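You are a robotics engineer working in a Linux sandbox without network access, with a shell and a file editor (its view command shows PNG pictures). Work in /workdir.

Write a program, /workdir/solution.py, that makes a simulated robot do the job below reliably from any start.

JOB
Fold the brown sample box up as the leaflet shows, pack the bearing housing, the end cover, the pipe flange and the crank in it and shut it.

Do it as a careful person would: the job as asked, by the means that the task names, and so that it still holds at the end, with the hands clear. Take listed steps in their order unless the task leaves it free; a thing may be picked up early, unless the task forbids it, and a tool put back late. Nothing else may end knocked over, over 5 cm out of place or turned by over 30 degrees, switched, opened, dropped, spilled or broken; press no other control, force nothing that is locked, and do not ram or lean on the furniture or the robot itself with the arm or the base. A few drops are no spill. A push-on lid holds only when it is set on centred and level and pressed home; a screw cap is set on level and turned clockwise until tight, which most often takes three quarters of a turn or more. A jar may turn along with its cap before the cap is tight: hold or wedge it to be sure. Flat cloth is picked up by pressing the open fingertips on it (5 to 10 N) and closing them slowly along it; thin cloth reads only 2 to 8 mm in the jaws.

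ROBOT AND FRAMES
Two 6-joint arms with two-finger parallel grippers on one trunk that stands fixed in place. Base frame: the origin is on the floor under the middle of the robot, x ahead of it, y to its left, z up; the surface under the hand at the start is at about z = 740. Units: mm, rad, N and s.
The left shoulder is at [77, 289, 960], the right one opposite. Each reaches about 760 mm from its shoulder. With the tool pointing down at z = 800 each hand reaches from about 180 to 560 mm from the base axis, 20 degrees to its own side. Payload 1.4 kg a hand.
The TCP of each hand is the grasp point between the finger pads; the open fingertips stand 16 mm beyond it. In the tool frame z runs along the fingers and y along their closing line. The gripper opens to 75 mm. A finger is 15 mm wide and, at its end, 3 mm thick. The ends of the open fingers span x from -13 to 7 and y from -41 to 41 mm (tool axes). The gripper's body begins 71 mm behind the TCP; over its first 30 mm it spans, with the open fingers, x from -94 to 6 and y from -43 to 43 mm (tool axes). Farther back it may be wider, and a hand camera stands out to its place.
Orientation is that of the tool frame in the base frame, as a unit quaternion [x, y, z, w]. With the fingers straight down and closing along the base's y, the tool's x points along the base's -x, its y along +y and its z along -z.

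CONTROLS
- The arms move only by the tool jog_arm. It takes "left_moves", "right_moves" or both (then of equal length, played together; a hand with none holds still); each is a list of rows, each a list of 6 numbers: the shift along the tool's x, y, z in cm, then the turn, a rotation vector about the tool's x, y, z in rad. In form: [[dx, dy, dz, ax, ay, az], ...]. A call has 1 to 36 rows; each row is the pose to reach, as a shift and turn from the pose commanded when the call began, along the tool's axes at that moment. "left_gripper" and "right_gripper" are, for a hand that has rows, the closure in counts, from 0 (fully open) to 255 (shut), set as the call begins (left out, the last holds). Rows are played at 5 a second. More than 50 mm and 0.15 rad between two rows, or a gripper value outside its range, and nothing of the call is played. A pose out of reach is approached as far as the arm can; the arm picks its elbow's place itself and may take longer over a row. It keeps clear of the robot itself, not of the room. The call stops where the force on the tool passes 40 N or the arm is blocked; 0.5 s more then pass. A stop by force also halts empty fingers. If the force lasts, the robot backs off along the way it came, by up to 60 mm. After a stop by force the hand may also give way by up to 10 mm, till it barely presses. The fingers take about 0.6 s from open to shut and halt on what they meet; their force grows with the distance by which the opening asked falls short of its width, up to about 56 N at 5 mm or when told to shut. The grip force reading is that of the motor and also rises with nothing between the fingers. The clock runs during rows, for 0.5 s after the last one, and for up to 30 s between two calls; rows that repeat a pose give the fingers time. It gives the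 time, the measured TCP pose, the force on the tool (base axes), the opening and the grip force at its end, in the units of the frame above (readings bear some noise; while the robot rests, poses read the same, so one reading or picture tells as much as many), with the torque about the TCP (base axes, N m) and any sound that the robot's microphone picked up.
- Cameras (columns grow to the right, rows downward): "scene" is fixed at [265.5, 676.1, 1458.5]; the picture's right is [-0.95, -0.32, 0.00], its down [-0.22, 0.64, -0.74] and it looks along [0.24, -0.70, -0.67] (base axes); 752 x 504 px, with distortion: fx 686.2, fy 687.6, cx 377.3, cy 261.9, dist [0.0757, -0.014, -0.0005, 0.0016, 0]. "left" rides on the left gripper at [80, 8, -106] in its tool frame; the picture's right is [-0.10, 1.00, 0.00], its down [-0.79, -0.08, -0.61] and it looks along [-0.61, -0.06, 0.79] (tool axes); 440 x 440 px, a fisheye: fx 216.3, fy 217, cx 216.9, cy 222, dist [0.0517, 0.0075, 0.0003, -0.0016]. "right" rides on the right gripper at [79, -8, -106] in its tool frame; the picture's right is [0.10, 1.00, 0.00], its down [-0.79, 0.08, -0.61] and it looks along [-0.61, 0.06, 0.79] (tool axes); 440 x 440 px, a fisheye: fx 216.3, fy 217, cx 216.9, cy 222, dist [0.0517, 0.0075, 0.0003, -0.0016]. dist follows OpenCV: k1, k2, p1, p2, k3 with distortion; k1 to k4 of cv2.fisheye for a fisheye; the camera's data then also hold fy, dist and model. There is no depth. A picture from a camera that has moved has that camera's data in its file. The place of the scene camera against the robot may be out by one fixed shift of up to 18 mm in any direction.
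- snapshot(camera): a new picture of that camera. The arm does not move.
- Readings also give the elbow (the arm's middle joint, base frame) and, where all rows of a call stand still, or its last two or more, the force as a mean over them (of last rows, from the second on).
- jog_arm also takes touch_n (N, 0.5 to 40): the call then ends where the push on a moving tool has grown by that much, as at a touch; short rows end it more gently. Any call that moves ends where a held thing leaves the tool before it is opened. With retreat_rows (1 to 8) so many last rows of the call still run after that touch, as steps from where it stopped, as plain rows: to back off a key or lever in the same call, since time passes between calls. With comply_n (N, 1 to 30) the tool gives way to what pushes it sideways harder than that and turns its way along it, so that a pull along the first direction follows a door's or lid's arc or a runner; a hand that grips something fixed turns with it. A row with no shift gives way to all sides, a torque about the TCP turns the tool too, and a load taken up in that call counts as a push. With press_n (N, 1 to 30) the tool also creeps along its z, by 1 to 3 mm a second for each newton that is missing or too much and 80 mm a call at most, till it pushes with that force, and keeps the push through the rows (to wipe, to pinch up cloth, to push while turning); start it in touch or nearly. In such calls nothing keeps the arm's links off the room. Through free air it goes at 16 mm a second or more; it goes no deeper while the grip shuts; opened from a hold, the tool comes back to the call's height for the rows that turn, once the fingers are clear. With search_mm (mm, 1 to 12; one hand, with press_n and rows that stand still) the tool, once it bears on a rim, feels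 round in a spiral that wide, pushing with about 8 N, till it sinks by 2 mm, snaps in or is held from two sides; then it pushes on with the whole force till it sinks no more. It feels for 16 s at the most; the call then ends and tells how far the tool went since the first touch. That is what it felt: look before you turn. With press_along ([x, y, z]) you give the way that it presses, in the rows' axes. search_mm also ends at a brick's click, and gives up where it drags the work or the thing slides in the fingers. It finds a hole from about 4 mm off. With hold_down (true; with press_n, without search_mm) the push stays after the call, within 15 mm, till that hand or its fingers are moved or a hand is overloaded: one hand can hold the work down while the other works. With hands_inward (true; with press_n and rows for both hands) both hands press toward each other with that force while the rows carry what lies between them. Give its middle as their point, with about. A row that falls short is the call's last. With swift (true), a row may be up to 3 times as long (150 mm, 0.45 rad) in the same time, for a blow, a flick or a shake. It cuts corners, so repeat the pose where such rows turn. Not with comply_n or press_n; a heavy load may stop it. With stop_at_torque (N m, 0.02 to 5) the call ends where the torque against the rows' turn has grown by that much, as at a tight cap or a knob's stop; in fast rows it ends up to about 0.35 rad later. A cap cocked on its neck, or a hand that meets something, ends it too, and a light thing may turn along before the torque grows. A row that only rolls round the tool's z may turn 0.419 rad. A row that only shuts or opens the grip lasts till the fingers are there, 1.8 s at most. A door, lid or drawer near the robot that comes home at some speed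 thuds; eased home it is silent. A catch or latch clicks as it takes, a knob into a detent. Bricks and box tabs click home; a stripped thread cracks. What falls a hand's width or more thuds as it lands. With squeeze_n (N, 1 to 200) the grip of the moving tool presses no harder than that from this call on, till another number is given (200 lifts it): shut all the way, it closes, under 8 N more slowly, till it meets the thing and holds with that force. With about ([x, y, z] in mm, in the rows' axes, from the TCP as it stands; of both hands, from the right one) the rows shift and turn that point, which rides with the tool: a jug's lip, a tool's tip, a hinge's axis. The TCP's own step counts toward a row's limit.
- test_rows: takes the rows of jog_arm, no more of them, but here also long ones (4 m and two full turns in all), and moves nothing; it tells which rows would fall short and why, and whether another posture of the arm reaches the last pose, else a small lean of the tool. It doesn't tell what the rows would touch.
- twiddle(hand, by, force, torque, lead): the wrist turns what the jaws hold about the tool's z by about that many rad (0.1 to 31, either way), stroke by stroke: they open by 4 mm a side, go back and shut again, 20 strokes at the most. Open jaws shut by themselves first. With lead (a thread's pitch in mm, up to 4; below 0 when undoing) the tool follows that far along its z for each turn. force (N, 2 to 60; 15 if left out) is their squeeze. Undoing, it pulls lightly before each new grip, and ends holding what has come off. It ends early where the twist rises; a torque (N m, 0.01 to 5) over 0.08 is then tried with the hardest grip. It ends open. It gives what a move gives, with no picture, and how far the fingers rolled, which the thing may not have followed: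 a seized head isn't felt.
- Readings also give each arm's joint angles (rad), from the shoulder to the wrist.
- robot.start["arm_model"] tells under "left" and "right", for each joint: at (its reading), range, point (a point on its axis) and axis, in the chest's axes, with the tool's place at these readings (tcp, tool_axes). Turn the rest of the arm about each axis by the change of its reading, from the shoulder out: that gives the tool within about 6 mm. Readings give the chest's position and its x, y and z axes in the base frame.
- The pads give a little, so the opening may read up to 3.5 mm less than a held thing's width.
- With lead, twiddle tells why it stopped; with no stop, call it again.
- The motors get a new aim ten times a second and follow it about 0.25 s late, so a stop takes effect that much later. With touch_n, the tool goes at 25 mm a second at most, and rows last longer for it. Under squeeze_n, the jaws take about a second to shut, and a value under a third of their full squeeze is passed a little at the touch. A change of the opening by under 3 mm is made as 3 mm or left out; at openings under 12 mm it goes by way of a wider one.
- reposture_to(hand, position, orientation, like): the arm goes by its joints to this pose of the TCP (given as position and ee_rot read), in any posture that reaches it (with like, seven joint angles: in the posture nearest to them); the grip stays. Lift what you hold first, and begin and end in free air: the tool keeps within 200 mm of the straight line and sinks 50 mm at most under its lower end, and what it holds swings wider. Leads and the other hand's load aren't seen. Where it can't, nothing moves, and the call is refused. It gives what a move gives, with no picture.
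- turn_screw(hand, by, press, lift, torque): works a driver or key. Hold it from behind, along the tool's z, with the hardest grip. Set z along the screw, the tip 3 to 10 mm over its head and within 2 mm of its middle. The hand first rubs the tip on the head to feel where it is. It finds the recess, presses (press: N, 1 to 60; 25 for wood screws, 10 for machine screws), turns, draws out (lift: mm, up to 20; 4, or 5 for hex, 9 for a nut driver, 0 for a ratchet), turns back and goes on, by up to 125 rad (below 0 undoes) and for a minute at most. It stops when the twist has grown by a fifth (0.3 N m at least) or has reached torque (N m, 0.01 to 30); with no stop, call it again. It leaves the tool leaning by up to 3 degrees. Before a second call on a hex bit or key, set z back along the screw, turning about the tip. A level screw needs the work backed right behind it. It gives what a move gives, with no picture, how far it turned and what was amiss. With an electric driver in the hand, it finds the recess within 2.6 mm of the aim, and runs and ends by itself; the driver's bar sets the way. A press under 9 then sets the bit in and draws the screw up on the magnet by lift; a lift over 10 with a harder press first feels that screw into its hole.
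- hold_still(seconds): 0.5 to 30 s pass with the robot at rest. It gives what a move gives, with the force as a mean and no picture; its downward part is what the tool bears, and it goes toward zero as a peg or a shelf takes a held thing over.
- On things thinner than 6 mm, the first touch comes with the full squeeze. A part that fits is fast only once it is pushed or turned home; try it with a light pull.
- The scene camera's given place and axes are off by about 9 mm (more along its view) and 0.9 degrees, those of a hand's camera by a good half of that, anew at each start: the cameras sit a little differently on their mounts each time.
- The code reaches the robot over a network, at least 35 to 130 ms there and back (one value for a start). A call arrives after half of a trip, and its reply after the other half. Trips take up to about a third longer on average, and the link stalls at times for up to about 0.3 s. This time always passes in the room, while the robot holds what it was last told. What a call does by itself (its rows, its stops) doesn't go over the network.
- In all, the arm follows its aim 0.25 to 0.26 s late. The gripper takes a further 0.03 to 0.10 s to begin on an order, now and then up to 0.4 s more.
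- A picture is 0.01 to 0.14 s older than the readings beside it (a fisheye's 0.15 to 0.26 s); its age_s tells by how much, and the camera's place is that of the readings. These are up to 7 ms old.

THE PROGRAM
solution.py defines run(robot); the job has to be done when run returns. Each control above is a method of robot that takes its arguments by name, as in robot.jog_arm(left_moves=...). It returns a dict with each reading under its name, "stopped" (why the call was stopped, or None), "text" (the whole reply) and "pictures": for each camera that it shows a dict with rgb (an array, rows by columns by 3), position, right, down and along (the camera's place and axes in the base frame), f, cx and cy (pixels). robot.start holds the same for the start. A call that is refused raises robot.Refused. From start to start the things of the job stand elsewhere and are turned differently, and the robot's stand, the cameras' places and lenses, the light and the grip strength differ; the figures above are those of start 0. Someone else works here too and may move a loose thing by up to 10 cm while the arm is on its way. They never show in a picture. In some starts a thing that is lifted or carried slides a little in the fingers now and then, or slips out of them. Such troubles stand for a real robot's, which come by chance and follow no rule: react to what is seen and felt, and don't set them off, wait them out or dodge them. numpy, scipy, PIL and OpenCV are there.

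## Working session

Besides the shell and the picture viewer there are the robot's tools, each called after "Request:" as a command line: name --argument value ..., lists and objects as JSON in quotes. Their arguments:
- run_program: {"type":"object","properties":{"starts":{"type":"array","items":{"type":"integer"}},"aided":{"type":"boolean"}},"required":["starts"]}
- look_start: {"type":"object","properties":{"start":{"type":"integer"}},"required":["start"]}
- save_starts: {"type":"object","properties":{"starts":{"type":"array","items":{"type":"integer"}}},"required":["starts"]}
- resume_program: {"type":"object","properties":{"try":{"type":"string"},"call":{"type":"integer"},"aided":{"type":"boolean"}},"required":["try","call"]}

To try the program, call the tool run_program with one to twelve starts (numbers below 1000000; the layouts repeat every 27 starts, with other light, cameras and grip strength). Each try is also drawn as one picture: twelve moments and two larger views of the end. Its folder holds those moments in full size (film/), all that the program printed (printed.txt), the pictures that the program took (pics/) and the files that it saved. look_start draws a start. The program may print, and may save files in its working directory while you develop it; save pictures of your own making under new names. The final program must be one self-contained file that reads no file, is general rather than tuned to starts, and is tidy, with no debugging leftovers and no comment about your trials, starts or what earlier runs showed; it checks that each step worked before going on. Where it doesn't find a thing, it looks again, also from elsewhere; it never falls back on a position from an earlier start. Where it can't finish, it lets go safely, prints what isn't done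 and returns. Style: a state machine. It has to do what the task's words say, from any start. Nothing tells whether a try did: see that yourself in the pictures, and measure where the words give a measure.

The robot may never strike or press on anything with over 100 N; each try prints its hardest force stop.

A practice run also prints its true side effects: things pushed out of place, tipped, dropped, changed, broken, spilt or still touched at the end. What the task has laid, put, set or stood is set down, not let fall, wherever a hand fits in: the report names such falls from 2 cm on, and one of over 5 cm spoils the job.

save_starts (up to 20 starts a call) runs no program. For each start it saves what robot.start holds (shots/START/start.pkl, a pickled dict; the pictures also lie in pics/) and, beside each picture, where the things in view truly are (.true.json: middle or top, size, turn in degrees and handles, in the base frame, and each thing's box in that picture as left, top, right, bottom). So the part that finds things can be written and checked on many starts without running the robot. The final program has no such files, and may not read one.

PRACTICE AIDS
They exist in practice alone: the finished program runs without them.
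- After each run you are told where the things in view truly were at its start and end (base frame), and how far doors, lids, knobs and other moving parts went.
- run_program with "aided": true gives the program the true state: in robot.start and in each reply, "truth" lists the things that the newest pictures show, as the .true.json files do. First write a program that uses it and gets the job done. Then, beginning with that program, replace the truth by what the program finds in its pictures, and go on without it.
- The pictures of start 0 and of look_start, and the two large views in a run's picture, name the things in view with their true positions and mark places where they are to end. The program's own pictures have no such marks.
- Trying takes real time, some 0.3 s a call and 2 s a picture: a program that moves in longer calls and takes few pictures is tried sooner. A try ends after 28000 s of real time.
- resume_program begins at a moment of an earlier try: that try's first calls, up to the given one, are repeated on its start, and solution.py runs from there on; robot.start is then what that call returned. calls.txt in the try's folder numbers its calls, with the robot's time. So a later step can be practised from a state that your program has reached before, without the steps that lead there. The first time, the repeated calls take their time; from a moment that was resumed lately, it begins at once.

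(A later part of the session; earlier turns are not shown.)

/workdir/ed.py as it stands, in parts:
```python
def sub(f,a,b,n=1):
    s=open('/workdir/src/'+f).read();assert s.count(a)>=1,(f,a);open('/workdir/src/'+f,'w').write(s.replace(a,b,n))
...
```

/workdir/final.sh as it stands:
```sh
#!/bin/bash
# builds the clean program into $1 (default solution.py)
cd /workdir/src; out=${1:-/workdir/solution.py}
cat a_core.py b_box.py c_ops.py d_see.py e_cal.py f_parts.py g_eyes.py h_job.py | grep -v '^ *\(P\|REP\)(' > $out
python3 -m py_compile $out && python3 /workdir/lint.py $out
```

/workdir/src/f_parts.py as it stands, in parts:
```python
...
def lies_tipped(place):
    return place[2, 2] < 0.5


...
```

```bash
cd /workdir; cat > /tmp/e2.py <<'EOF'
from ed import *
sub('f_parts.py', '''    return place[2, 2] < 0.5
''', '''    return bool(place[2, 2] < 0.5)
''')
EOF
PYTHONPATH=/workdir python3 /tmp/e2.py; ./final.sh /tmp/clean.py; ls runs/086_start247 runs/084_start247; head -60 runs/086_start247/dbg.txt | cut -c1-200; cat runs/084_start247/*.txt | grep -i "side eff" | head -3
./all.sh "_run=run
def run(robot):
    class R:
        start={**pickle.load(open('/workdir/shots/247/start.pkl','rb')),**robot.start}
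        def __getattr__(s,n): return getattr(robot,n)
    _run(R())"
```

```text
undefined set()
unused globals [] []
1993 lines
runs/084_start247:
calls.txt
film
film.png
pics
printed.txt
solution.py

runs/086_start247:
calls.txt
dbg.txt
film
film.png
log.pkl
pics
printed.txt
solution.py
states.pkl
views.pkl
0 t=0 survey #1
    rough (496,-48,-24.8) 
   cal 16 2.6768122027020023
    cal (476,-39,-24.1)  limit 756.0
    true (488,-46,-24.5) 
   touch [-1.1  1.9 -5.6] [-0.4  0.1 -4.9]
   touch [-0.5  0.5 -3.2] [-0.1 -0.2 -5.4]
   after [array([444.7,  64.4, 741.9]), array([384.2, -74.5, 741.8])]
66 t=312 clear #1
  TROUBLE clear can't multiply sequence by non-int of type 'numpy.bool' Error Traceback (most recent call last):
  File "solution.py", line 1752, in attempt
    return action()
  File "solution.py", line 1858, in clear
    self.places[part] = self.fetch(part, spots)
                        ~~~~~~~~~~^^^^^^^^^^^^^
  File "solution.py", line 1834, in fetch
    seen = self.eyes.close_look(hand, part, place)
  File "solution.py", line 2115, in cl
    r=_cl(self,hand,part,place);t=self.rig.truth.get(part.name)
  File "solution.py", line 1610, in close_look
    found = spot_parts(*self.snap(hand), tipped=lies_tipped(place))
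  File "solution.py", line 1458, in spot_parts
    for rest, yaw in itertools.product([np.eye(4)] + part.tipped * tipped, range(0, part.period, 15)):
                                                     ~~~~~~~~~~~~^~~~~~~~
TypeError: can't multiply sequence by non-int of type 'numpy.bool'

93 t=364 clear #2
  TROUBLE clear can't multiply sequence by non-int of type 'numpy.bool' Error Traceback (most recent call last):
  File "solution.py", line 1752, in attempt
    return action()
  File "solution.py", line 1858, in clear
    self.places[part] = self.fetch(part, spots)
                        ~~~~~~~~~~^^^^^^^^^^^^^
  File "solution.py", line 1834, in fetch
    seen = self.eyes.close_look(hand, part, place)
  File "solution.py", line 2115, in cl
    r=_cl(self,hand,part,place);t=self.rig.truth.get(part.name)
  File "solution.py", line 1610, in close_look
    found = spot_parts(*self.snap(hand), tipped=lies_tipped(place))
  File "solution.py", line 1458, in spot_parts
    for rest, yaw in itertools.product([np.eye(4)] + part.tipped * tipped, range(0, part.period, 15)):
                                                     ~~~~~~~~~~~~^~~~~~~~
TypeError: can't multiply sequence by non-int of type 'numpy.bool'

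120 t=414 clear #3
  TROUBLE clear can't multiply sequence by non-int of type 'numpy.bool' Error Traceback (most recent call last):
  File "solution.py", line 1752, in attempt
    return action()
  File "solution.py", line 1858, in clear
    self.places[part] = self.fetch(part, spots)
                        ~~~~~~~~~~^^^^^^^^^^^^^
  File "solution.py", line 1834, in fetch
    seen = self.eyes.close_look(hand, part, place)
  File "solution.py", line 2115, in cl
    r=_cl(self,hand,part,place);t=self.rig.truth.get(part.name)
  File "solution.py", line 1610, in close_look
    found = spot_parts(*self.snap(hand), tipped=lies_tipped(place))
  File "solution.py", line 1458, in spot_parts
    for rest, yaw in itertools.product([np.eye(4)] + part.tipped * tipped, range(0, part.period, 15)):
                                                     ~~~~~~~~~~~~^~~~~~~~
```

Request:
resume_program --try "084_start247" --call 132 --aided true

```text
start 247: the program ran to its end; ended at 1464 s after 723 calls; force stops 0; side effects: none; picture: runs/087_start247/film.png
truly, at the start (base frame, mm): brown sample box middle [488.0, -46.0, 741.0], turned -24.0 degrees; bearing housing middle [601.0, 327.0, 751.0], turned 164.0 degrees; brown sample box inside top [489.0, -44.0, 743.0], turned -24.0 degrees; end cover middle [389.0, 234.0, 751.0], turned -32.0 degrees; pipe flange middle [494.0, -272.0, 752.0], turned 156.0 degrees; crank middle [348.0, -251.0, 751.0], turned 153.0 degrees; brown sample box left front ear middle [342.0, -86.0, 741.0], turned to 0.0 degrees (shut 90.0, open 0.0); brown sample box inner wall middle [430.0, -174.0, 741.0], turned to 0.0 degrees (shut 90.0, open 0.0); brown sample box wall top middle [439.0, -154.0, 741.0], turned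 to 0.0 degrees (shut 90.0, open 0.0); brown sample box front wall middle [448.0, -133.0, 741.0], turned to -0.0 degrees (shut 90.0, open 0.0); brown sample box left side middle [383.0, 3.0, 741.0], turned to 0.0 degrees (shut 90.0, open 0.0); brown sample box left back ear middle [423.0, 89.0, 741.0], turned to 0.0 degrees (shut 90.0, open 0.0); brown sample box left lid wing middle [470.0, 171.0, 741.0], turned to 0.0 degrees (shut 90.0, open 0.0); brown sample box right front ear middle [553.0, -182.0, 741.0], turned to 0.0 degrees (shut 90.0, open 0.0); brown sample box back wall middle [528.0, 42.0, 741.0], turned to -0.0 degrees (shut 90.0, open 0.0); brown sample box right side middle [594.0, -94.0, 741.0], turned to 0.0 degrees (shut 90.0, open 0.0)
truly, at the end (base frame, mm): brown sample box inside top [426.0, -3.0, 743.0], turned 88.0 degrees; brown sample box right side middle [430.0, 93.0, 761.0], turned to 91.4 degrees (shut 90.0, open 0.0); brown sample box right lid wing middle [427.0, 90.0, 762.0], turned to 87.4 degrees (shut 90.0, open 0.0); brown sample box left side middle [425.0, -99.0, 761.0], turned to 91.2 degrees (shut 90.0, open 0.0); brown sample box back wall middle [351.0, -1.0, 761.0], turned to 90.6 degrees (shut 90.0, open 0.0); brown sample box lid middle [423.0, -3.0, 777.0], turned to 92.2 degrees (shut 90.0, open 0.0); brown sample box wall top middle [501.0, -5.0, 781.0], turned to 80.5 degrees (shut 90.0, open 0.0); brown sample box inner wall middle [497.0, -5.0, 763.0], turned to 98.3 degrees (shut 90.0, open 0.0); brown sample box front wall middle [504.0, -5.0, 761.0], turned to 89.3 degrees (shut 90.0, open 0.0)
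truly, parts that move: brown sample box left front ear turns from 90 (shut) to 0 (open) degrees: 0 at the start, -78.1 to 156.4 on the way, 89.5 at the end; brown sample box inner wall turns from 90 (shut) to 0 (open) degrees: 0 at the start, 0 to 112 on the way, 98.3 at the end; brown sample box wall top turns from 90 (shut) to 0 (open) degrees: 0 at the start, -1.2 to 98.4 on the way, 80.5 at the end; brown sample box front wall turns from 90 (shut) to 0 (open) degrees: -0 at the start, -0.7 to 91.6 on the way, 89.3 at the end; brown sample box left side turns from 90 (shut) to 0 (open) degrees: 0 at the start, 0 to 160.4 on the way, 91.2 at the end; brown sample box left back ear turns from 90 (shut) to 0 (open) degrees: 0 at the start, -78 to 159.3 on the way, 91.7 at the end; brown sample box left lid wing turns from 90 (shut) to 0 (open) degrees: 0 at the start, 0 to 103.9 on the way, 87.4 at the end; brown sample box right front ear turns from 90 (shut) to 0 (open) degrees: 0 at the start, -77.4 to 154.5 on the way, 89.5 at the end
```

```bash
cd /workdir; grep -n "part \|grasp\|TROUBLE\| clear #\| pack #\|metal\|END" runs/087_start247/dbg.txt | cut -c1-220
```

```text
9:66 t=312 clear #1
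10:    part crank far [ 358.5 -331.5] close (array([ 354.8, -331.6]), -165) true ([365.0, -323.0, 752.0], -171.0)
11:   grasp crank 22.8
12:97 t=378 clear #2
293:623 t=1282 pack #1
295:629 t=1297 pack #2
299:    part bearing housing far [478.  392.5] close (array([479.5, 393.5]), 45) true ([495.0, 383.0, 751.0], 134.0)
300:   grasp bearing housing 30.4
301:644 t=1326 pack #3
305:    metal [1.0, 1.0]
306:    part end cover far [384.2 392.2] close (array([380. , 393.8]), 0) true ([398.0, 383.0, 751.0], -2.0)
307:   grasp end cover 31.4
308:659 t=1352 pack #4
312:    metal [1.0, 1.0]
313:    metal [1.0, 1.0]
314:    part pipe flange far [ 381.  -390.5] close (array([ 380.8, -389.5]), 45) true ([389.0, -392.0, 752.0], -130.0)
315:   grasp pipe flange 24.8
316:674 t=1381 pack #5
320:    metal [1.0, 1.0]
321:    metal [1.0, 1.0]
322:    metal [1.0, 1.0]
323:    part crank far [ 480. -421.] close (array([ 488. , -421.5]), 180) true ([493.0, -412.0, 752.0], -180.0)
324:   grasp crank 22.8
325:689 t=1410 pack #6
329:    metal [1.0, 1.0]
330:    metal [1.0, 1.0]
331:    metal [1.0, 1.0]
332:    metal [0.98, 0.96]
347:END None [1, 2, 6, 6, 7, 6, 4, 2, 9, 2, 6, 3] calls 723 clock 1463.9 real 1240
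```

View /workdir/runs/087_start247/film.png

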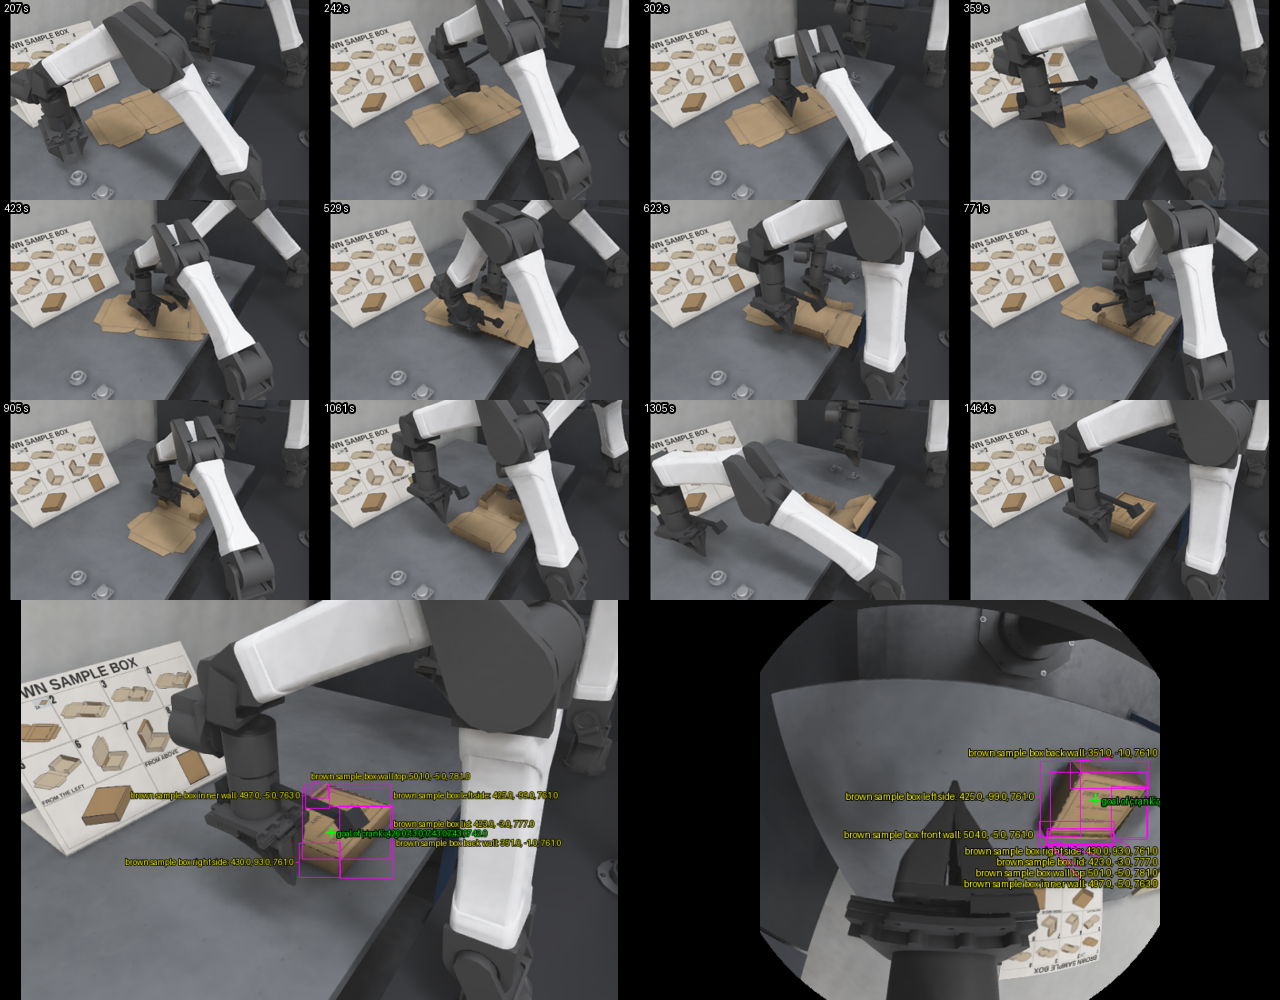

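```bash
cd /workdir; ./final.sh; cp solution.py sol_088.py; rm -rf src_088; cp -r src src_088; grep -n "truth\|pickle\|open(" solution.py
```

```text
undefined set()
unused globals [] []
1993 lines
```

Request:
run_program --starts '[270,250,251,252,253,254,255,256,257,258,259,260]'

```text
start 270: the program ran to its end; ended at 1353 s after 773 calls; force stops 0; side effects: none; picture: runs/088_start270/film.png
truly, at the start (base frame, mm): brown sample box middle [490.0, -25.0, 741.0], turned -12.0 degrees; bearing housing middle [252.0, 84.0, 751.0], turned -4.0 degrees; brown sample box inside top [491.0, -23.0, 743.0], turned -12.0 degrees; end cover middle [369.0, 235.0, 751.0], turned -147.0 degrees; pipe flange middle [335.0, -271.0, 752.0], turned 144.0 degrees; crank middle [207.0, -166.0, 751.0], turned 96.0 degrees; brown sample box left back ear middle [396.0, 92.0, 741.0], turned to 0.0 degrees (shut 90.0, open 0.0); brown sample box left front ear middle [357.0, -97.0, 741.0], turned to 0.0 degrees (shut 90.0, open 0.0); brown sample box left lid wing middle [424.0, 182.0, 741.0], turned to 0.0 degrees (shut 90.0, open 0.0); brown sample box left side middle [377.0, -2.0, 741.0], turned to 0.0 degrees (shut 90.0, open 0.0); brown sample box inner wall middle [462.0, -164.0, 741.0], turned to 0.0 degrees (shut 90.0, open 0.0); brown sample box wall top middle [466.0, -142.0, 741.0], turned to 0.0 degrees (shut 90.0, open 0.0); brown sample box front wall middle [471.0, -119.0, 741.0], turned to -0.0 degrees (shut 90.0, open 0.0); brown sample box back wall middle [510.0, 69.0, 741.0], turned to -0.0 degrees (shut 90.0, open 0.0); brown sample box lid middle [528.0, 158.0, 741.0], turned to 0.0 degrees (shut 90.0, open 0.0); brown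 sample box lid flap middle [546.0, 243.0, 741.0], turned to 0.0 degrees (shut 90.0, open 0.0)
truly, at the end (base frame, mm): brown sample box inside top [406.0, 4.0, 743.0], turned 90.0 degrees; brown sample box right side middle [408.0, 100.0, 761.0], turned to 91.4 degrees (shut 90.0, open 0.0); brown sample box right lid wing middle [405.0, 97.0, 762.0], turned to 87.4 degrees (shut 90.0, open 0.0); brown sample box left side middle [408.0, -92.0, 761.0], turned to 90.7 degrees (shut 90.0, open 0.0); brown sample box back wall middle [332.0, 5.0, 761.0], turned to 90.6 degrees (shut 90.0, open 0.0); brown sample box lid middle [404.0, 4.0, 777.0], turned to 92.3 degrees (shut 90.0, open 0.0); brown sample box wall top middle [482.0, 4.0, 781.0], turned to 80.5 degrees (shut 90.0, open 0.0); brown sample box inner wall middle [478.0, 4.0, 763.0], turned to 98.3 degrees (shut 90.0, open 0.0); brown sample box front wall middle [485.0, 4.0, 761.0], turned to 89.3 degrees (shut 90.0, open 0.0)
truly, parts that move: brown sample box left back ear turns from 90 (shut) to 0 (open) degrees: 0 at the start, -77.9 to 165.5 on the way, 95.6 at the end; brown sample box left front ear turns from 90 (shut) to 0 (open) degrees: 0 at the start, -77.9 to 152.8 on the way, 89.5 at the end; brown sample box left lid wing turns from 90 (shut) to 0 (open) degrees: 0 at the start, 0 to 99.8 on the way, 87.3 at the end; brown sample box left side turns from 90 (shut) to 0 (open) degrees: 0 at the start, 0 to 160.4 on the way, 90.7 at the end; brown sample box inner wall turns from 90 (shut) to 0 (open) degrees: 0 at the start, 0 to 109.8 on the way, 98.3 at the end; brown sample box wall top turns from 90 (shut) to 0 (open) degrees: 0 at the start, -0.9 to 98.3 on the way, 80.5 at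 the end; brown sample box front wall turns from 90 (shut) to 0 (open) degrees: -0 at the start, -0.7 to 91.5 on the way, 89.3 at the end; brown sample box back wall turns from 90 (shut) to 0 (open) degrees: -0 at the start, -0.5 to 90.7 on the way, 90.6 at the end
clear: stopped in row 3 (left hand): the held thing left the tool; the commanded pose is now the measured one
pack: stopped in row 6 (left hand): the held thing left the tool; the commanded pose is now the measured one
pack: the pipe flange isn't in the fingers

start 250: the program ran to its end; ended at 1328 s after 781 calls; force stops 0; side effects: none; picture: runs/088_start250/film.png
truly, at the start (base frame, mm): brown sample box middle [342.0, -35.0, 741.0], turned -104.0 degrees; bearing housing middle [593.0, 227.0, 751.0], turned 125.0 degrees; brown sample box inside top [344.0, -35.0, 743.0], turned -104.0 degrees; end cover middle [269.0, 206.0, 751.0], turned 107.0 degrees; pipe flange middle [220.0, -342.0, 752.0], turned 50.0 degrees; crank middle [363.0, -294.0, 751.0], turned 55.0 degrees; brown sample box left side middle [370.0, 78.0, 741.0], turned to 0.0 degrees (shut 90.0, open 0.0); brown sample box left front ear middle [275.0, 101.0, 741.0], turned to 0.0 degrees (shut 90.0, open 0.0); brown sample box front wall middle [249.0, -11.0, 741.0], turned to -0.0 degrees (shut 90.0, open 0.0); brown sample box left back ear middle [463.0, 55.0, 741.0], turned to 0.0 degrees (shut 90.0, open 0.0); brown sample box wall top middle [226.0, -6.0, 741.0], turned to 0.0 degrees (shut 90.0, open 0.0); brown sample box inner wall middle [205.0, 0.0, 741.0], turned to 0.0 degrees (shut 90.0, open 0.0); brown sample box back wall middle [436.0, -58.0, 741.0], turned to -0.0 degrees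 (shut 90.0, open 0.0); brown sample box right side middle [314.0, -147.0, 741.0], turned to 0.0 degrees (shut 90.0, open 0.0); brown sample box right front ear middle [220.0, -124.0, 741.0], turned to 0.0 degrees (shut 90.0, open 0.0); brown sample box right back ear middle [407.0, -170.0, 741.0], turned to 0.0 degrees (shut 90.0, open 0.0)
truly, at the end (base frame, mm): brown sample box inside top [417.0, -4.0, 743.0], turned 89.0 degrees; brown sample box right side middle [421.0, 93.0, 761.0], turned to 90.1 degrees (shut 90.0, open 0.0); brown sample box right lid wing middle [418.0, 89.0, 762.0], turned to 87.2 degrees (shut 90.0, open 0.0); brown sample box left side middle [417.0, -100.0, 761.0], turned to 90.3 degrees (shut 90.0, open 0.0); brown sample box back wall middle [342.0, -2.0, 761.0], turned to 90.7 degrees (shut 90.0, open 0.0); brown sample box lid middle [414.0, -4.0, 777.0], turned to 92.1 degrees (shut 90.0, open 0.0); brown sample box wall top middle [492.0, -6.0, 781.0], turned to 80.5 degrees (shut 90.0, open 0.0); brown sample box inner wall middle [488.0, -5.0, 763.0], turned to 98.3 degrees (shut 90.0, open 0.0); brown sample box front wall middle [496.0, -6.0, 761.0], turned to 89.3 degrees (shut 90.0, open 0.0)
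truly, parts that move: brown sample box left side turns from 90 (shut) to 0 (open) degrees: 0 at the start, 0 to 160.4 on the way, 90.3 at the end; brown sample box left front ear turns from 90 (shut) to 0 (open) degrees: 0 at the start, -78 to 146.5 on the way, 89.5 at the end; brown sample box front wall turns from 90 (shut) to 0 (open) degrees: -0 at the start, -0.7 to 91 on the way, 89.3 at the end; brown sample box left back ear turns from 90 (shut) to 0 (open) degrees: 0 at the start, -78 to 162.2 on the way, 93.4 at the end; brown sample box wall top turns from 90 (shut) to 0 (open) degrees: 0 at the start, -1.1 to 97.7 on the way, 80.5 at the end; brown sample box inner wall turns from 90 (shut) to 0 (open) degrees: 0 at the start, 0 to 108.9 on the way, 98.3 at the end; brown sample box back wall turns from 90 (shut) to 0 (open) degrees: -0 at the start, -0.2 to 90.8 on the way, 90.7 at the end; brown sample box right side turns from 90 (shut) to 0 (open) degrees: 0 at the start, 0 to 160.4 on the way, 90.1 at the end
survey: the views of the blank disagree

start 251: the program ran to its end; ended at 1221 s after 723 calls; force stops 0; side effects: none; picture: runs/088_start251/film.png
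truly, at the start (base frame, mm): brown sample box middle [366.0, -108.0, 741.0], turned -91.0 degrees; bearing housing middle [260.0, 151.0, 751.0], turned -144.0 degrees; brown sample box inside top [367.0, -108.0, 743.0], turned -91.0 degrees; end cover middle [489.0, 113.0, 751.0], turned 166.0 degrees; pipe flange middle [400.0, -328.0, 752.0], turned 39.0 degrees; crank middle [310.0, -371.0, 751.0], turned 99.0 degrees; brown sample box left front ear middle [271.0, 10.0, 741.0], turned to 0.0 degrees (shut 90.0, open 0.0); brown sample box left side middle [368.0, 8.0, 741.0], turned to 0.0 degrees (shut 90.0, open 0.0); brown sample box front wall middle [269.0, -106.0, 741.0], turned to -0.0 degrees (shut 90.0, open 0.0); brown sample box wall top middle [246.0, -105.0, 741.0], turned to 0.0 degrees (shut 90.0, open 0.0); brown sample box inner wall middle [224.0, -105.0, 741.0], turned to 0.0 degrees (shut 90.0, open 0.0); brown sample box right front ear middle [266.0, -222.0, 741.0], turned to 0.0 degrees (shut 90.0, open 0.0); brown sample box right side middle [363.0, -224.0, 741.0], turned to 0.0 degrees (shut 90.0, open 0.0); brown sample box left back ear middle [464.0, 6.0, 741.0], turned to 0.0 degrees (shut 90.0, open 0.0); brown sample box right back ear middle [459.0, -226.0, 741.0], turned to 0.0 degrees (shut 90.0, open 0.0); brown sample box back wall middle [462.0, -110.0, 741.0], turned to -0.0 degrees (shut 90.0, open 0.0)
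truly, at the end (base frame, mm): brown sample box inside top [415.0, 3.0, 743.0], turned 91.0 degrees; brown sample box left side middle [418.0, -93.0, 761.0], turned to 90.4 degrees (shut 90.0, open 0.0); brown sample box right side middle [415.0, 100.0, 761.0], turned to 90.0 degrees (shut 90.0, open 0.0); brown sample box right lid wing middle [412.0, 96.0, 762.0], turned to 87.2 degrees (shut 90.0, open 0.0); brown sample box back wall middle [340.0, 2.0, 761.0], turned to 90.6 degrees (shut 90.0, open 0.0); brown sample box lid middle [412.0, 3.0, 777.0], turned to 92.2 degrees (shut 90.0, open 0.0); brown sample box wall top middle [490.0, 4.0, 781.0], turned to 81.5 degrees (shut 90.0, open 0.0); brown sample box inner wall middle [486.0, 4.0, 762.0], turned to 97.3 degrees (shut 90.0, open 0.0); brown sample box front wall middle [493.0, 4.0, 761.0], turned to 89.3 degrees (shut 90.0, open 0.0)
truly, parts that move: brown sample box left front ear turns from 90 (shut) to 0 (open) degrees: 0 at the start, -77.2 to 145.7 on the way, 89.5 at the end; brown sample box left side turns from 90 (shut) to 0 (open) degrees: 0 at the start, 0 to 160.1 on the way, 90.4 at the end; brown sample box front wall turns from 90 (shut) to 0 (open) degrees: -0 at the start, -0.7 to 91 on the way, 89.3 at the end; brown sample box wall top turns from 90 (shut) to 0 (open) degrees: 0 at the start, -1.1 to 97.7 on the way, 81.5 at the end; brown sample box inner wall turns from 90 (shut) to 0 (open) degrees: 0 at the start, 0 to 108.8 on the way, 97.3 at the end; brown sample box right front ear turns from 90 (shut) to 0 (open) degrees: 0 at the start, -78.5 to 144 on the way, 89.5 at the end; brown sample box right side turns from 90 (shut) to 0 (open) degrees: 0 at the start, 0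 to 160.5 on the way, 90 at the end; brown sample box left back ear turns from 90 (shut) to 0 (open) degrees: 0 at the start, -77.1 to 148.9 on the way, 90 at the end
clear: the end cover isn't in the fingers

start 252: the program ran to its end; ended at 1188 s after 688 calls; force stops 0; side effects: none; picture: runs/088_start252/film.png
truly, at the start (base frame, mm): brown sample box middle [519.0, -143.0, 741.0], turned 63.0 degrees; bearing housing middle [528.0, 97.0, 751.0], turned -105.0 degrees; brown sample box inside top [518.0, -142.0, 743.0], turned 63.0 degrees; end cover middle [243.0, 183.0, 751.0], turned -83.0 degrees; pipe flange middle [277.0, -331.0, 752.0], turned 126.0 degrees; crank middle [427.0, -418.0, 751.0], turned -30.0 degrees; brown sample box lid flap middle [276.0, -17.0, 741.0], turned to 0.0 degrees (shut 90.0, open 0.0); brown sample box lid middle [353.0, -57.0, 741.0], turned to 0.0 degrees (shut 90.0, open 0.0); brown sample box right lid wing middle [399.0, 39.0, 741.0], turned to 0.0 degrees (shut 90.0, open 0.0); brown sample box left lid wing middle [302.0, -151.0, 741.0], turned to 0.0 degrees (shut 90.0, open 0.0); brown sample box back wall middle [434.0, -99.0, 741.0], turned to -0.0 degrees (shut 90.0, open 0.0); brown sample box left back ear middle [381.0, -202.0, 741.0], turned to 0.0 degrees (shut 90.0, open 0.0); brown sample box right back ear middle [487.0, 4.0, 741.0], turned to 0.0 degrees (shut 90.0, open 0.0); brown sample box left side middle [466.0, -246.0, 741.0], turned to 0.0 degrees (shut 90.0, open 0.0); brown sample box right side middle [573.0, -40.0, 741.0], turned to 0.0 degrees (shut 90.0, open 0.0); brown sample box left front ear middle [553.0, -291.0, 741.0], turned to 0.0 degrees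 (shut 90.0, open 0.0)
truly, at the end (base frame, mm): brown sample box inside top [424.0, -2.0, 743.0], turned 90.0 degrees; brown sample box left side middle [426.0, -98.0, 761.0], turned to 91.4 degrees (shut 90.0, open 0.0); brown sample box right side middle [427.0, 94.0, 761.0], turned to 90.4 degrees (shut 90.0, open 0.0); brown sample box right lid wing middle [424.0, 91.0, 762.0], turned to 87.2 degrees (shut 90.0, open 0.0); brown sample box back wall middle [350.0, -2.0, 761.0], turned to 90.6 degrees (shut 90.0, open 0.0); brown sample box lid middle [421.0, -2.0, 777.0], turned to 92.2 degrees (shut 90.0, open 0.0); brown sample box wall top middle [500.0, -3.0, 781.0], turned to 80.5 degrees (shut 90.0, open 0.0); brown sample box inner wall middle [496.0, -3.0, 763.0], turned to 98.3 degrees (shut 90.0, open 0.0); brown sample box front wall middle [503.0, -3.0, 761.0], turned to 89.3 degrees (shut 90.0, open 0.0)
truly, parts that move: brown sample box lid flap turns from 90 (shut) to 0 (open) degrees: 0 at the start, 0 to 172 on the way, 99.1 at the end; brown sample box lid turns from 90 (shut) to 0 (open) degrees: 0 at the start, -0.8 to 92.2 on the way, 92.2 at the end; brown sample box right lid wing turns from 90 (shut) to 0 (open) degrees: 0 at the start, 0 to 101.1 on the way, 87.2 at the end; brown sample box left lid wing turns from 90 (shut) to 0 (open) degrees: 0 at the start, 0 to 99.5 on the way, 87.4 at the end; brown sample box back wall turns from 90 (shut) to 0 (open) degrees: -0 at the start, -0.4 to 90.7 on the way, 90.6 at the end; brown sample box left back ear turns from 90 (shut) to 0 (open) degrees: 0 at the start, -76.7 to 158 on the way, 90.7 at the end; brown sample box right back ear turns from 90 (shut) to 0 (open) degrees: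 0 at the start, -77.8 to 150.1 on the way, 90 at the end; brown sample box left side turns from 90 (shut) to 0 (open) degrees: 0 at the start, 0 to 160 on the way, 91.4 at the end
clear: the pipe flange isn't in the fingers

start 253: the program ran to its end; ended at 1267 s after 746 calls; force stops 0; side effects: none; picture: runs/088_start253/film.png
truly, at the start (base frame, mm): brown sample box middle [296.0, 13.0, 741.0], turned -103.0 degrees; bearing housing middle [321.0, 202.0, 751.0], turned 97.0 degrees; brown sample box inside top [297.0, 12.0, 743.0], turned -103.0 degrees; end cover middle [512.0, 142.0, 751.0], turned -148.0 degrees; pipe flange middle [265.0, -215.0, 752.0], turned 106.0 degrees; crank middle [358.0, -235.0, 751.0], turned -43.0 degrees; brown sample box right back ear middle [363.0, -121.0, 741.0], turned to 0.0 degrees (shut 90.0, open 0.0); brown sample box right side middle [270.0, -101.0, 741.0], turned to 0.0 degrees (shut 90.0, open 0.0); brown sample box left side middle [321.0, 126.0, 741.0], turned to 0.0 degrees (shut 90.0, open 0.0); brown sample box left back ear middle [414.0, 105.0, 741.0], turned to 0.0 degrees (shut 90.0, open 0.0); brown sample box back wall middle [389.0, -8.0, 741.0], turned to -0.0 degrees (shut 90.0, open 0.0); brown sample box left front ear middle [226.0, 147.0, 741.0], turned to 0.0 degrees (shut 90.0, open 0.0); brown sample box right lid wing middle [457.0, -133.0, 741.0], turned to 0.0 degrees (shut 90.0, open 0.0); brown sample box right front ear middle [175.0, -79.0, 741.0], turned to 0.0 degrees (shut 90.0, open 0.0); brown sample box left lid wing middle [504.0, 75.0, 741.0], turned to 0.0 degrees (shut 90.0, open 0.0); brown sample box lid middle [478.0, -28.0, 741.0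], turned to 0.0 degrees (shut 90.0, open 0.0)
truly, at the end (base frame, mm): brown sample box inside top [432.0, -2.0, 743.0], turned 90.0 degrees; brown sample box right side middle [434.0, 95.0, 761.0], turned to 90.1 degrees (shut 90.0, open 0.0); brown sample box right lid wing middle [431.0, 91.0, 762.0], turned to 87.2 degrees (shut 90.0, open 0.0); brown sample box left side middle [434.0, -98.0, 761.0], turned to 90.1 degrees (shut 90.0, open 0.0); brown sample box left lid wing middle [431.0, -95.0, 762.0], turned to 87.2 degrees (shut 90.0, open 0.0); brown sample box back wall middle [357.0, -2.0, 761.0], turned to 90.6 degrees (shut 90.0, open 0.0); brown sample box lid middle [429.0, -2.0, 777.0], turned to 92.1 degrees (shut 90.0, open 0.0); brown sample box wall top middle [507.0, -2.0, 781.0], turned to 80.6 degrees (shut 90.0, open 0.0); brown sample box inner wall middle [504.0, -2.0, 763.0], turned to 98.2 degrees (shut 90.0, open 0.0); brown sample box front wall middle [511.0, -2.0, 761.0], turned to 89.3 degrees (shut 90.0, open 0.0)
truly, parts that move: brown sample box right back ear turns from 90 (shut) to 0 (open) degrees: 0 at the start, -76 to 166.1 on the way, 95.8 at the end; brown sample box right side turns from 90 (shut) to 0 (open) degrees: 0 at the start, 0 to 159.8 on the way, 90.1 at the end; brown sample box left side turns from 90 (shut) to 0 (open) degrees: 0 at the start, 0 to 160.1 on the way, 90.1 at the end; brown sample box left back ear turns from 90 (shut) to 0 (open) degrees: 0 at the start, -77 to 154.2 on the way, 90.3 at the end; brown sample box back wall turns from 90 (shut) to 0 (open) degrees: -0 at the start, -0.5 to 90.7 on the way, 90.6 at the end; brown sample box left front ear turns from 90 (shut) to 0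 (open) degrees: 0 at the start, -77 to 144.9 on the way, 89.5 at the end; brown sample box right lid wing turns from 90 (shut) to 0 (open) degrees: 0 at the start, 0 to 98.6 on the way, 87.2 at the end; brown sample box right front ear turns from 90 (shut) to 0 (open) degrees: 0 at the start, -76 to 142 on the way, 89.5 at the end
survey: the views of the blank disagree

start 254: the program ran to its end; ended at 1256 s after 694 calls; force stops 0; side effects: none; picture: runs/088_start254/film.png
truly, at the start (base frame, mm): brown sample box middle [524.0, -36.0, 741.0], turned 128.0 degrees; bearing housing middle [364.0, 204.0, 751.0], turned -173.0 degrees; brown sample box inside top [523.0, -37.0, 743.0], turned 128.0 degrees; end cover middle [513.0, 250.0, 751.0], turned 153.0 degrees; pipe flange middle [360.0, -320.0, 752.0], turned 70.0 degrees; crank middle [618.0, -213.0, 751.0], turned 160.0 degrees; brown sample box lid flap middle [310.0, -207.0, 741.0], turned to 0.0 degrees (shut 90.0, open 0.0); brown sample box lid middle [378.0, -153.0, 741.0], turned to 0.0 degrees (shut 90.0, open 0.0); brown sample box left lid wing middle [442.0, -238.0, 741.0], turned to 0.0 degrees (shut 90.0, open 0.0); brown sample box back wall middle [449.0, -96.0, 741.0], turned to -0.0 degrees (shut 90.0, open 0.0); brown sample box right lid wing middle [309.0, -71.0, 741.0], turned to 0.0 degrees (shut 90.0, open 0.0); brown sample box left back ear middle [522.0, -186.0, 741.0], turned to 0.0 degrees (shut 90.0, open 0.0); brown sample box right back ear middle [378.0, -5.0, 741.0], turned to 0.0 degrees (shut 90.0, open 0.0); brown sample box left side middle [597.0, -127.0, 741.0], turned to 0.0 degrees (shut 90.0, open 0.0); brown sample box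 right side middle [452.0, 55.0, 741.0], turned to 0.0 degrees (shut 90.0, open 0.0); brown sample box right front ear middle [529.0, 115.0, 741.0], turned to 0.0 degrees (shut 90.0, open 0.0)
truly, at the end (base frame, mm): brown sample box inside top [411.0, 3.0, 743.0], turned 91.0 degrees; brown sample box right side middle [411.0, 99.0, 761.0], turned to 91.1 degrees (shut 90.0, open 0.0); brown sample box right lid wing middle [409.0, 96.0, 762.0], turned to 87.3 degrees (shut 90.0, open 0.0); brown sample box left side middle [415.0, -93.0, 761.0], turned to 90.9 degrees (shut 90.0, open 0.0); brown sample box back wall middle [337.0, 2.0, 761.0], turned to 90.5 degrees (shut 90.0, open 0.0); brown sample box lid middle [408.0, 3.0, 777.0], turned to 92.3 degrees (shut 90.0, open 0.0); brown sample box wall top middle [487.0, 5.0, 781.0], turned to 80.5 degrees (shut 90.0, open 0.0); brown sample box lid flap middle [476.0, 4.0, 759.0], turned to 100.6 degrees (shut 90.0, open 0.0); brown sample box inner wall middle [483.0, 4.0, 763.0], turned to 98.3 degrees (shut 90.0, open 0.0); brown sample box front wall middle [490.0, 5.0, 761.0], turned to 89.3 degrees (shut 90.0, open 0.0)
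truly, parts that move: brown sample box lid flap turns from 90 (shut) to 0 (open) degrees: 0 at the start, 0 to 172 on the way, 100.6 at the end; brown sample box lid turns from 90 (shut) to 0 (open) degrees: 0 at the start, -2.1 to 92.3 on the way, 92.3 at the end; brown sample box left lid wing turns from 90 (shut) to 0 (open) degrees: 0 at the start, 0 to 97.3 on the way, 87.3 at the end; brown sample box back wall turns from 90 (shut) to 0 (open) degrees: -0 at the start, -0.5 to 90.7 on the way, 90.5 at the end; brown sample box right lid wing turns from 90 (shut) to 0 (open) degrees: 0 at the start, 0 to 98.9 on the way, 87.3 at the end; brown sample box left back ear turns from 90 (shut) to 0 (open) degrees: 0 at the start, -78.5 to 154.7 on the way, 89.9 at the end; brown sample box right back ear turns from 90 (shut) to 0 (open) degrees: 0 at the start, -78.9 to 151.7 on the way, 89.9 at the end; brown sample box left side turns from 90 (shut) to 0 (open) degrees: 0 at the start, 0 to 160.5 on the way, 90.9 at the end

start 255: the program ran to its end; ended at 1256 s after 746 calls; force stops 0; side effects: none; picture: runs/088_start255/film.png
truly, at the start (base frame, mm): brown sample box middle [539.0, 55.0, 741.0], turned 56.0 degrees; bearing housing middle [465.0, 368.0, 751.0], turned 136.0 degrees; brown sample box inside top [537.0, 56.0, 743.0], turned 56.0 degrees; end cover middle [345.0, 333.0, 751.0], turned -97.0 degrees; pipe flange middle [482.0, -257.0, 752.0], turned 127.0 degrees; crank middle [324.0, -83.0, 751.0], turned -154.0 degrees; brown sample box lid flap middle [312.0, 209.0, 741.0], turned to 0.0 degrees (shut 90.0, open 0.0); brown sample box right lid wing middle [442.0, 250.0, 741.0], turned to 0.0 degrees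 (shut 90.0, open 0.0)
truly, at the end (base frame, mm): brown sample box inside top [400.0, -1.0, 743.0], turned 91.0 degrees; brown sample box left side middle [403.0, -97.0, 761.0], turned to 91.3 degrees (shut 90.0, open 0.0); brown sample box right side middle [400.0, 95.0, 761.0], turned to 90.3 degrees (shut 90.0, open 0.0); brown sample box right lid wing middle [397.0, 92.0, 762.0], turned to 87.2 degrees (shut 90.0, open 0.0); brown sample box back wall middle [325.0, -2.0, 761.0], turned to 90.6 degrees (shut 90.0, open 0.0); brown sample box lid middle [397.0, -1.0, 777.0], turned to 92.2 degrees (shut 90.0, open 0.0); brown sample box wall top middle [475.0, 0.0, 781.0], turned to 81.4 degrees (shut 90.0, open 0.0); brown sample box inner wall middle [471.0, 0.0, 762.0], turned to 97.5 degrees (shut 90.0, open 0.0); brown sample box front wall middle [478.0, 0.0, 761.0], turned to 89.3 degrees (shut 90.0, open 0.0)
truly, parts that move: brown sample box lid flap turns from 90 (shut) to 0 (open) degrees: 0 at the start, 0 to 172 on the way, 98.7 at the end; brown sample box right lid wing turns from 90 (shut) to 0 (open) degrees: 0 at the start, 0 to 99.9 on the way, 87.2 at the end; brown sample box lid turns from 90 (shut) to 0 (open) degrees: 0 at the start, -0.9 to 92.2 on the way, 92.2 at the end; brown sample box left lid wing turns from 90 (shut) to 0 (open) degrees: 0 at the start, 0 to 93.6 on the way, 87.4 at the end; brown sample box back wall turns from 90 (shut) to 0 (open) degrees: -0 at the start, -0.4 to 90.7 on the way, 90.6 at the end; brown sample box left back ear turns from 90 (shut) to 0 (open) degrees: 0 at the start, -78.2 to 156.4 on the way, 90.1 at the end; brown sample box left side turns from 90 (shut) to 0 (open) degrees: 0 at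 the start, 0 to 160.5 on the way, 91.3 at the end; brown sample box right back ear turns from 90 (shut) to 0 (open) degrees: 0 at the start, -78.3 to 157.8 on the way, 90.8 at the end
pack: the bearing housing isn't in the fingers

start 256: the program ran to its end; ended at 1273 s after 744 calls; force stops 0; side effects: none; picture: runs/088_start256/film.png
truly, at the start (base frame, mm): brown sample box middle [493.0, 14.0, 741.0], turned 89.0 degrees; bearing housing middle [345.0, 174.0, 751.0], turned 175.0 degrees; brown sample box inside top [491.0, 14.0, 743.0], turned 89.0 degrees; end cover middle [538.0, 283.0, 751.0], turned -173.0 degrees; pipe flange middle [482.0, -321.0, 752.0], turned -158.0 degrees; crank middle [614.0, -226.0, 751.0], turned 138.0 degrees; brown sample box right lid wing middle [305.0, 124.0, 741.0], turned to 0.0 degrees (shut 90.0, open 0.0); brown sample box right back ear middle [399.0, 131.0, 741.0], turned to 0.0 degrees (shut 90.0, open 0.0); brown sample box left lid wing middle [301.0, -89.0, 741.0], turned to 0.0 degrees (shut 90.0, open 0.0); brown sample box lid middle [305.0, 17.0, 741.0], turned to -0.0 degrees (shut 90.0, open 0.0); brown sample box left back ear middle [395.0, -100.0, 741.0], turned to 0.0 degrees (shut 90.0, open 0.0); brown sample box back wall middle [396.0, 16.0, 741.0], turned to -0.0 degrees (shut 90.0, open 0.0); brown sample box lid flap middle [219.0, 19.0, 741.0], turned to -0.0 degrees (shut 90.0, open 0.0); brown sample box right side middle [495.0, 130.0, 741.0], turned to 0.0 degrees (shut 90.0, open 0.0); brown sample box left side middle [490.0, -102.0, 741.0], turned to 0.0 degrees (shut 90.0, open 0.0); brown sample box right front ear middle [592.0, 128.0, 741.0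], turned to 0.0 degrees (shut 90.0, open 0.0)
truly, at the end (base frame, mm): brown sample box inside top [412.0, -6.0, 743.0], turned 90.0 degrees; brown sample box left side middle [414.0, -102.0, 761.0], turned to 90.2 degrees (shut 90.0, open 0.0); brown sample box left lid wing middle [411.0, -98.0, 762.0], turned to 87.2 degrees (shut 90.0, open 0.0); brown sample box right side middle [414.0, 91.0, 761.0], turned to 90.1 degrees (shut 90.0, open 0.0); brown sample box right lid wing middle [411.0, 87.0, 762.0], turned to 87.2 degrees (shut 90.0, open 0.0); brown sample box back wall middle [337.0, -6.0, 761.0], turned to 90.6 degrees (shut 90.0, open 0.0); brown sample box lid middle [409.0, -6.0, 777.0], turned to 92.2 degrees (shut 90.0, open 0.0); brown sample box wall top middle [487.0, -6.0, 781.0], turned to 80.9 degrees (shut 90.0, open 0.0); brown sample box inner wall middle [484.0, -6.0, 762.0], turned to 97.9 degrees (shut 90.0, open 0.0); brown sample box front wall middle [491.0, -6.0, 761.0], turned to 89.3 degrees (shut 90.0, open 0.0)
truly, parts that move: brown sample box right lid wing turns from 90 (shut) to 0 (open) degrees: 0 at the start, 0 to 100.4 on the way, 87.2 at the end; brown sample box right back ear turns from 90 (shut) to 0 (open) degrees: 0 at the start, -77.1 to 145 on the way, 90 at the end; brown sample box left lid wing turns from 90 (shut) to 0 (open) degrees: 0 at the start, 0 to 97.9 on the way, 87.2 at the end; brown sample box lid turns from 90 (shut) to 0 (open) degrees: -0 at the start, -0.8 to 92.2 on the way, 92.2 at the end; brown sample box left back ear turns from 90 (shut) to 0 (open) degrees: 0 at the start, -78.5 to 155.7 on the way, 90 at the end; brown sample box back wall turns from 90 (shut) to 0 (open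) degrees: -0 at the start, -0.4 to 90.7 on the way, 90.6 at the end; brown sample box lid flap turns from 90 (shut) to 0 (open) degrees: -0 at the start, -0 to 172 on the way, 98.5 at the end; brown sample box right side turns from 90 (shut) to 0 (open) degrees: 0 at the start, 0 to 160.1 on the way, 90.1 at the end
pack: the pipe flange isn't in the fingers

start 257: the program ran to its end; ended at 1171 s after 692 calls; force stops 0; side effects: none; picture: runs/088_start257/film.png
truly, at the start (base frame, mm): brown sample box middle [368.0, -121.0, 741.0], turned -108.0 degrees; bearing housing middle [354.0, 124.0, 751.0], turned 59.0 degrees; brown sample box inside top [370.0, -122.0, 743.0], turned -108.0 degrees; end cover middle [488.0, 80.0, 751.0], turned 165.0 degrees; pipe flange middle [597.0, -440.0, 752.0], turned 127.0 degrees; crank middle [278.0, -387.0, 751.0], turned 156.0 degrees; brown sample box right back ear middle [423.0, -261.0, 741.0], turned to 0.0 degrees (shut 90.0, open 0.0); brown sample box right side middle [332.0, -232.0, 741.0], turned to 0.0 degrees (shut 90.0, open 0.0); brown sample box right front ear middle [240.0, -201.0, 741.0], turned to 0.0 degrees (shut 90.0, open 0.0); brown sample box right lid wing middle [516.0, -281.0, 741.0], turned to 0.0 degrees (shut 90.0, open 0.0); brown sample box back wall middle [460.0, -151.0, 741.0], turned to -0.0 degrees (shut 90.0, open 0.0); brown sample box lid middle [546.0, -179.0, 741.0], turned to 0.0 degrees (shut 90.0, open 0.0); brown sample box front wall middle [276.0, -92.0, 741.0], turned to -0.0 degrees (shut 90.0, open 0.0); brown sample box wall top middle [255.0, -85.0, 741.0], turned to 0.0 degrees (shut 90.0, open 0.0); brown sample box inner wall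 middle [233.0, -78.0, 741.0], turned to 0.0 degrees (shut 90.0, open 0.0); brown sample box lid flap middle [629.0, -206.0, 741.0], turned to 0.0 degrees (shut 90.0, open 0.0)
truly, at the end (base frame, mm): brown sample box inside top [413.0, -11.0, 743.0], turned 90.0 degrees; brown sample box left side middle [414.0, -107.0, 761.0], turned to 90.3 degrees (shut 90.0, open 0.0); brown sample box right side middle [415.0, 86.0, 761.0], turned to 90.1 degrees (shut 90.0, open 0.0); brown sample box right lid wing middle [413.0, 82.0, 762.0], turned to 87.2 degrees (shut 90.0, open 0.0); brown sample box back wall middle [338.0, -10.0, 761.0], turned to 90.6 degrees (shut 90.0, open 0.0); brown sample box lid middle [410.0, -11.0, 777.0], turned to 92.2 degrees (shut 90.0, open 0.0); brown sample box wall top middle [488.0, -11.0, 781.0], turned to 80.9 degrees (shut 90.0, open 0.0); brown sample box inner wall middle [485.0, -11.0, 762.0], turned to 97.9 degrees (shut 90.0, open 0.0); brown sample box front wall middle [492.0, -11.0, 761.0], turned to 89.3 degrees (shut 90.0, open 0.0)
truly, parts that move: brown sample box right back ear turns from 90 (shut) to 0 (open) degrees: 0 at the start, -78.9 to 165.7 on the way, 95.7 at the end; brown sample box right side turns from 90 (shut) to 0 (open) degrees: 0 at the start, 0 to 160.9 on the way, 90.1 at the end; brown sample box right front ear turns from 90 (shut) to 0 (open) degrees: 0 at the start, -78.9 to 148.6 on the way, 89.5 at the end; brown sample box right lid wing turns from 90 (shut) to 0 (open) degrees: 0 at the start, 0 to 105.6 on the way, 87.2 at the end; brown sample box back wall turns from 90 (shut) to 0 (open) degrees: -0 at the start, -0.2 to 90.7 on the way, 90.6 at the end; brown sample box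 lid turns from 90 (shut) to 0 (open) degrees: 0 at the start, -0.2 to 92.2 on the way, 92.2 at the end; brown sample box front wall turns from 90 (shut) to 0 (open) degrees: -0 at the start, -0.8 to 91.3 on the way, 89.3 at the end; brown sample box wall top turns from 90 (shut) to 0 (open) degrees: 0 at the start, -0.9 to 97.9 on the way, 80.9 at the end

start 258: the program ran to its end; ended at 1350 s after 780 calls; force stops 0; side effects: none; picture: runs/088_start258/film.png
truly, at the start (base frame, mm): brown sample box middle [459.0, -69.0, 741.0], turned 64.0 degrees; bearing housing middle [374.0, 330.0, 751.0], turned 133.0 degrees; brown sample box inside top [458.0, -68.0, 743.0], turned 64.0 degrees; end cover middle [423.0, 205.0, 751.0], turned 180.0 degrees; pipe flange middle [293.0, -164.0, 752.0], turned 79.0 degrees; crank middle [281.0, -342.0, 751.0], turned 33.0 degrees; brown sample box right lid wing middle [335.0, 110.0, 741.0], turned to 0.0 degrees (shut 90.0, open 0.0); brown sample box right back ear middle [424.0, 77.0, 741.0], turned to 0.0 degrees (shut 90.0, open 0.0); brown sample box left back ear middle [323.0, -131.0, 741.0], turned to 0.0 degrees (shut 90.0, open 0.0); brown sample box lid middle [291.0, 13.0, 741.0], turned to 0.0 degrees (shut 90.0, open 0.0); brown sample box left lid wing middle [242.0, -81.0, 741.0], turned to 0.0 degrees (shut 90.0, open 0.0); brown sample box left side middle [408.0, -173.0, 741.0], turned to 0.0 degrees (shut 90.0, open 0.0); brown sample box lid flap middle [213.0, 51.0, 741.0], turned to 0.0 degrees (shut 90.0, open 0.0); brown sample box back wall middle [373.0, -27.0, 741.0], turned to -0.0 degrees (shut 90.0, open 0.0); brown sample box right side middle [510.0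, 35.0, 741.0], turned to 0.0 degrees (shut 90.0, open 0.0); brown sample box left front ear middle [496.0, -216.0, 741.0], turned to 0.0 degrees (shut 90.0, open 0.0)
truly, at the end (base frame, mm): brown sample box inside top [412.0, 6.0, 743.0], turned 91.0 degrees; brown sample box right side middle [412.0, 102.0, 761.0], turned to 90.3 degrees (shut 90.0, open 0.0); brown sample box left side middle [416.0, -90.0, 761.0], turned to 91.4 degrees (shut 90.0, open 0.0); brown sample box right lid wing middle [409.0, 99.0, 762.0], turned to 87.2 degrees (shut 90.0, open 0.0); brown sample box back wall middle [338.0, 4.0, 761.0], turned to 90.6 degrees (shut 90.0, open 0.0); brown sample box lid middle [409.0, 6.0, 777.0], turned to 92.1 degrees (shut 90.0, open 0.0); brown sample box wall top middle [488.0, 7.0, 781.0], turned to 80.6 degrees (shut 90.0, open 0.0); brown sample box inner wall middle [484.0, 7.0, 763.0], turned to 98.2 degrees (shut 90.0, open 0.0); brown sample box front wall middle [491.0, 8.0, 761.0], turned to 89.3 degrees (shut 90.0, open 0.0)
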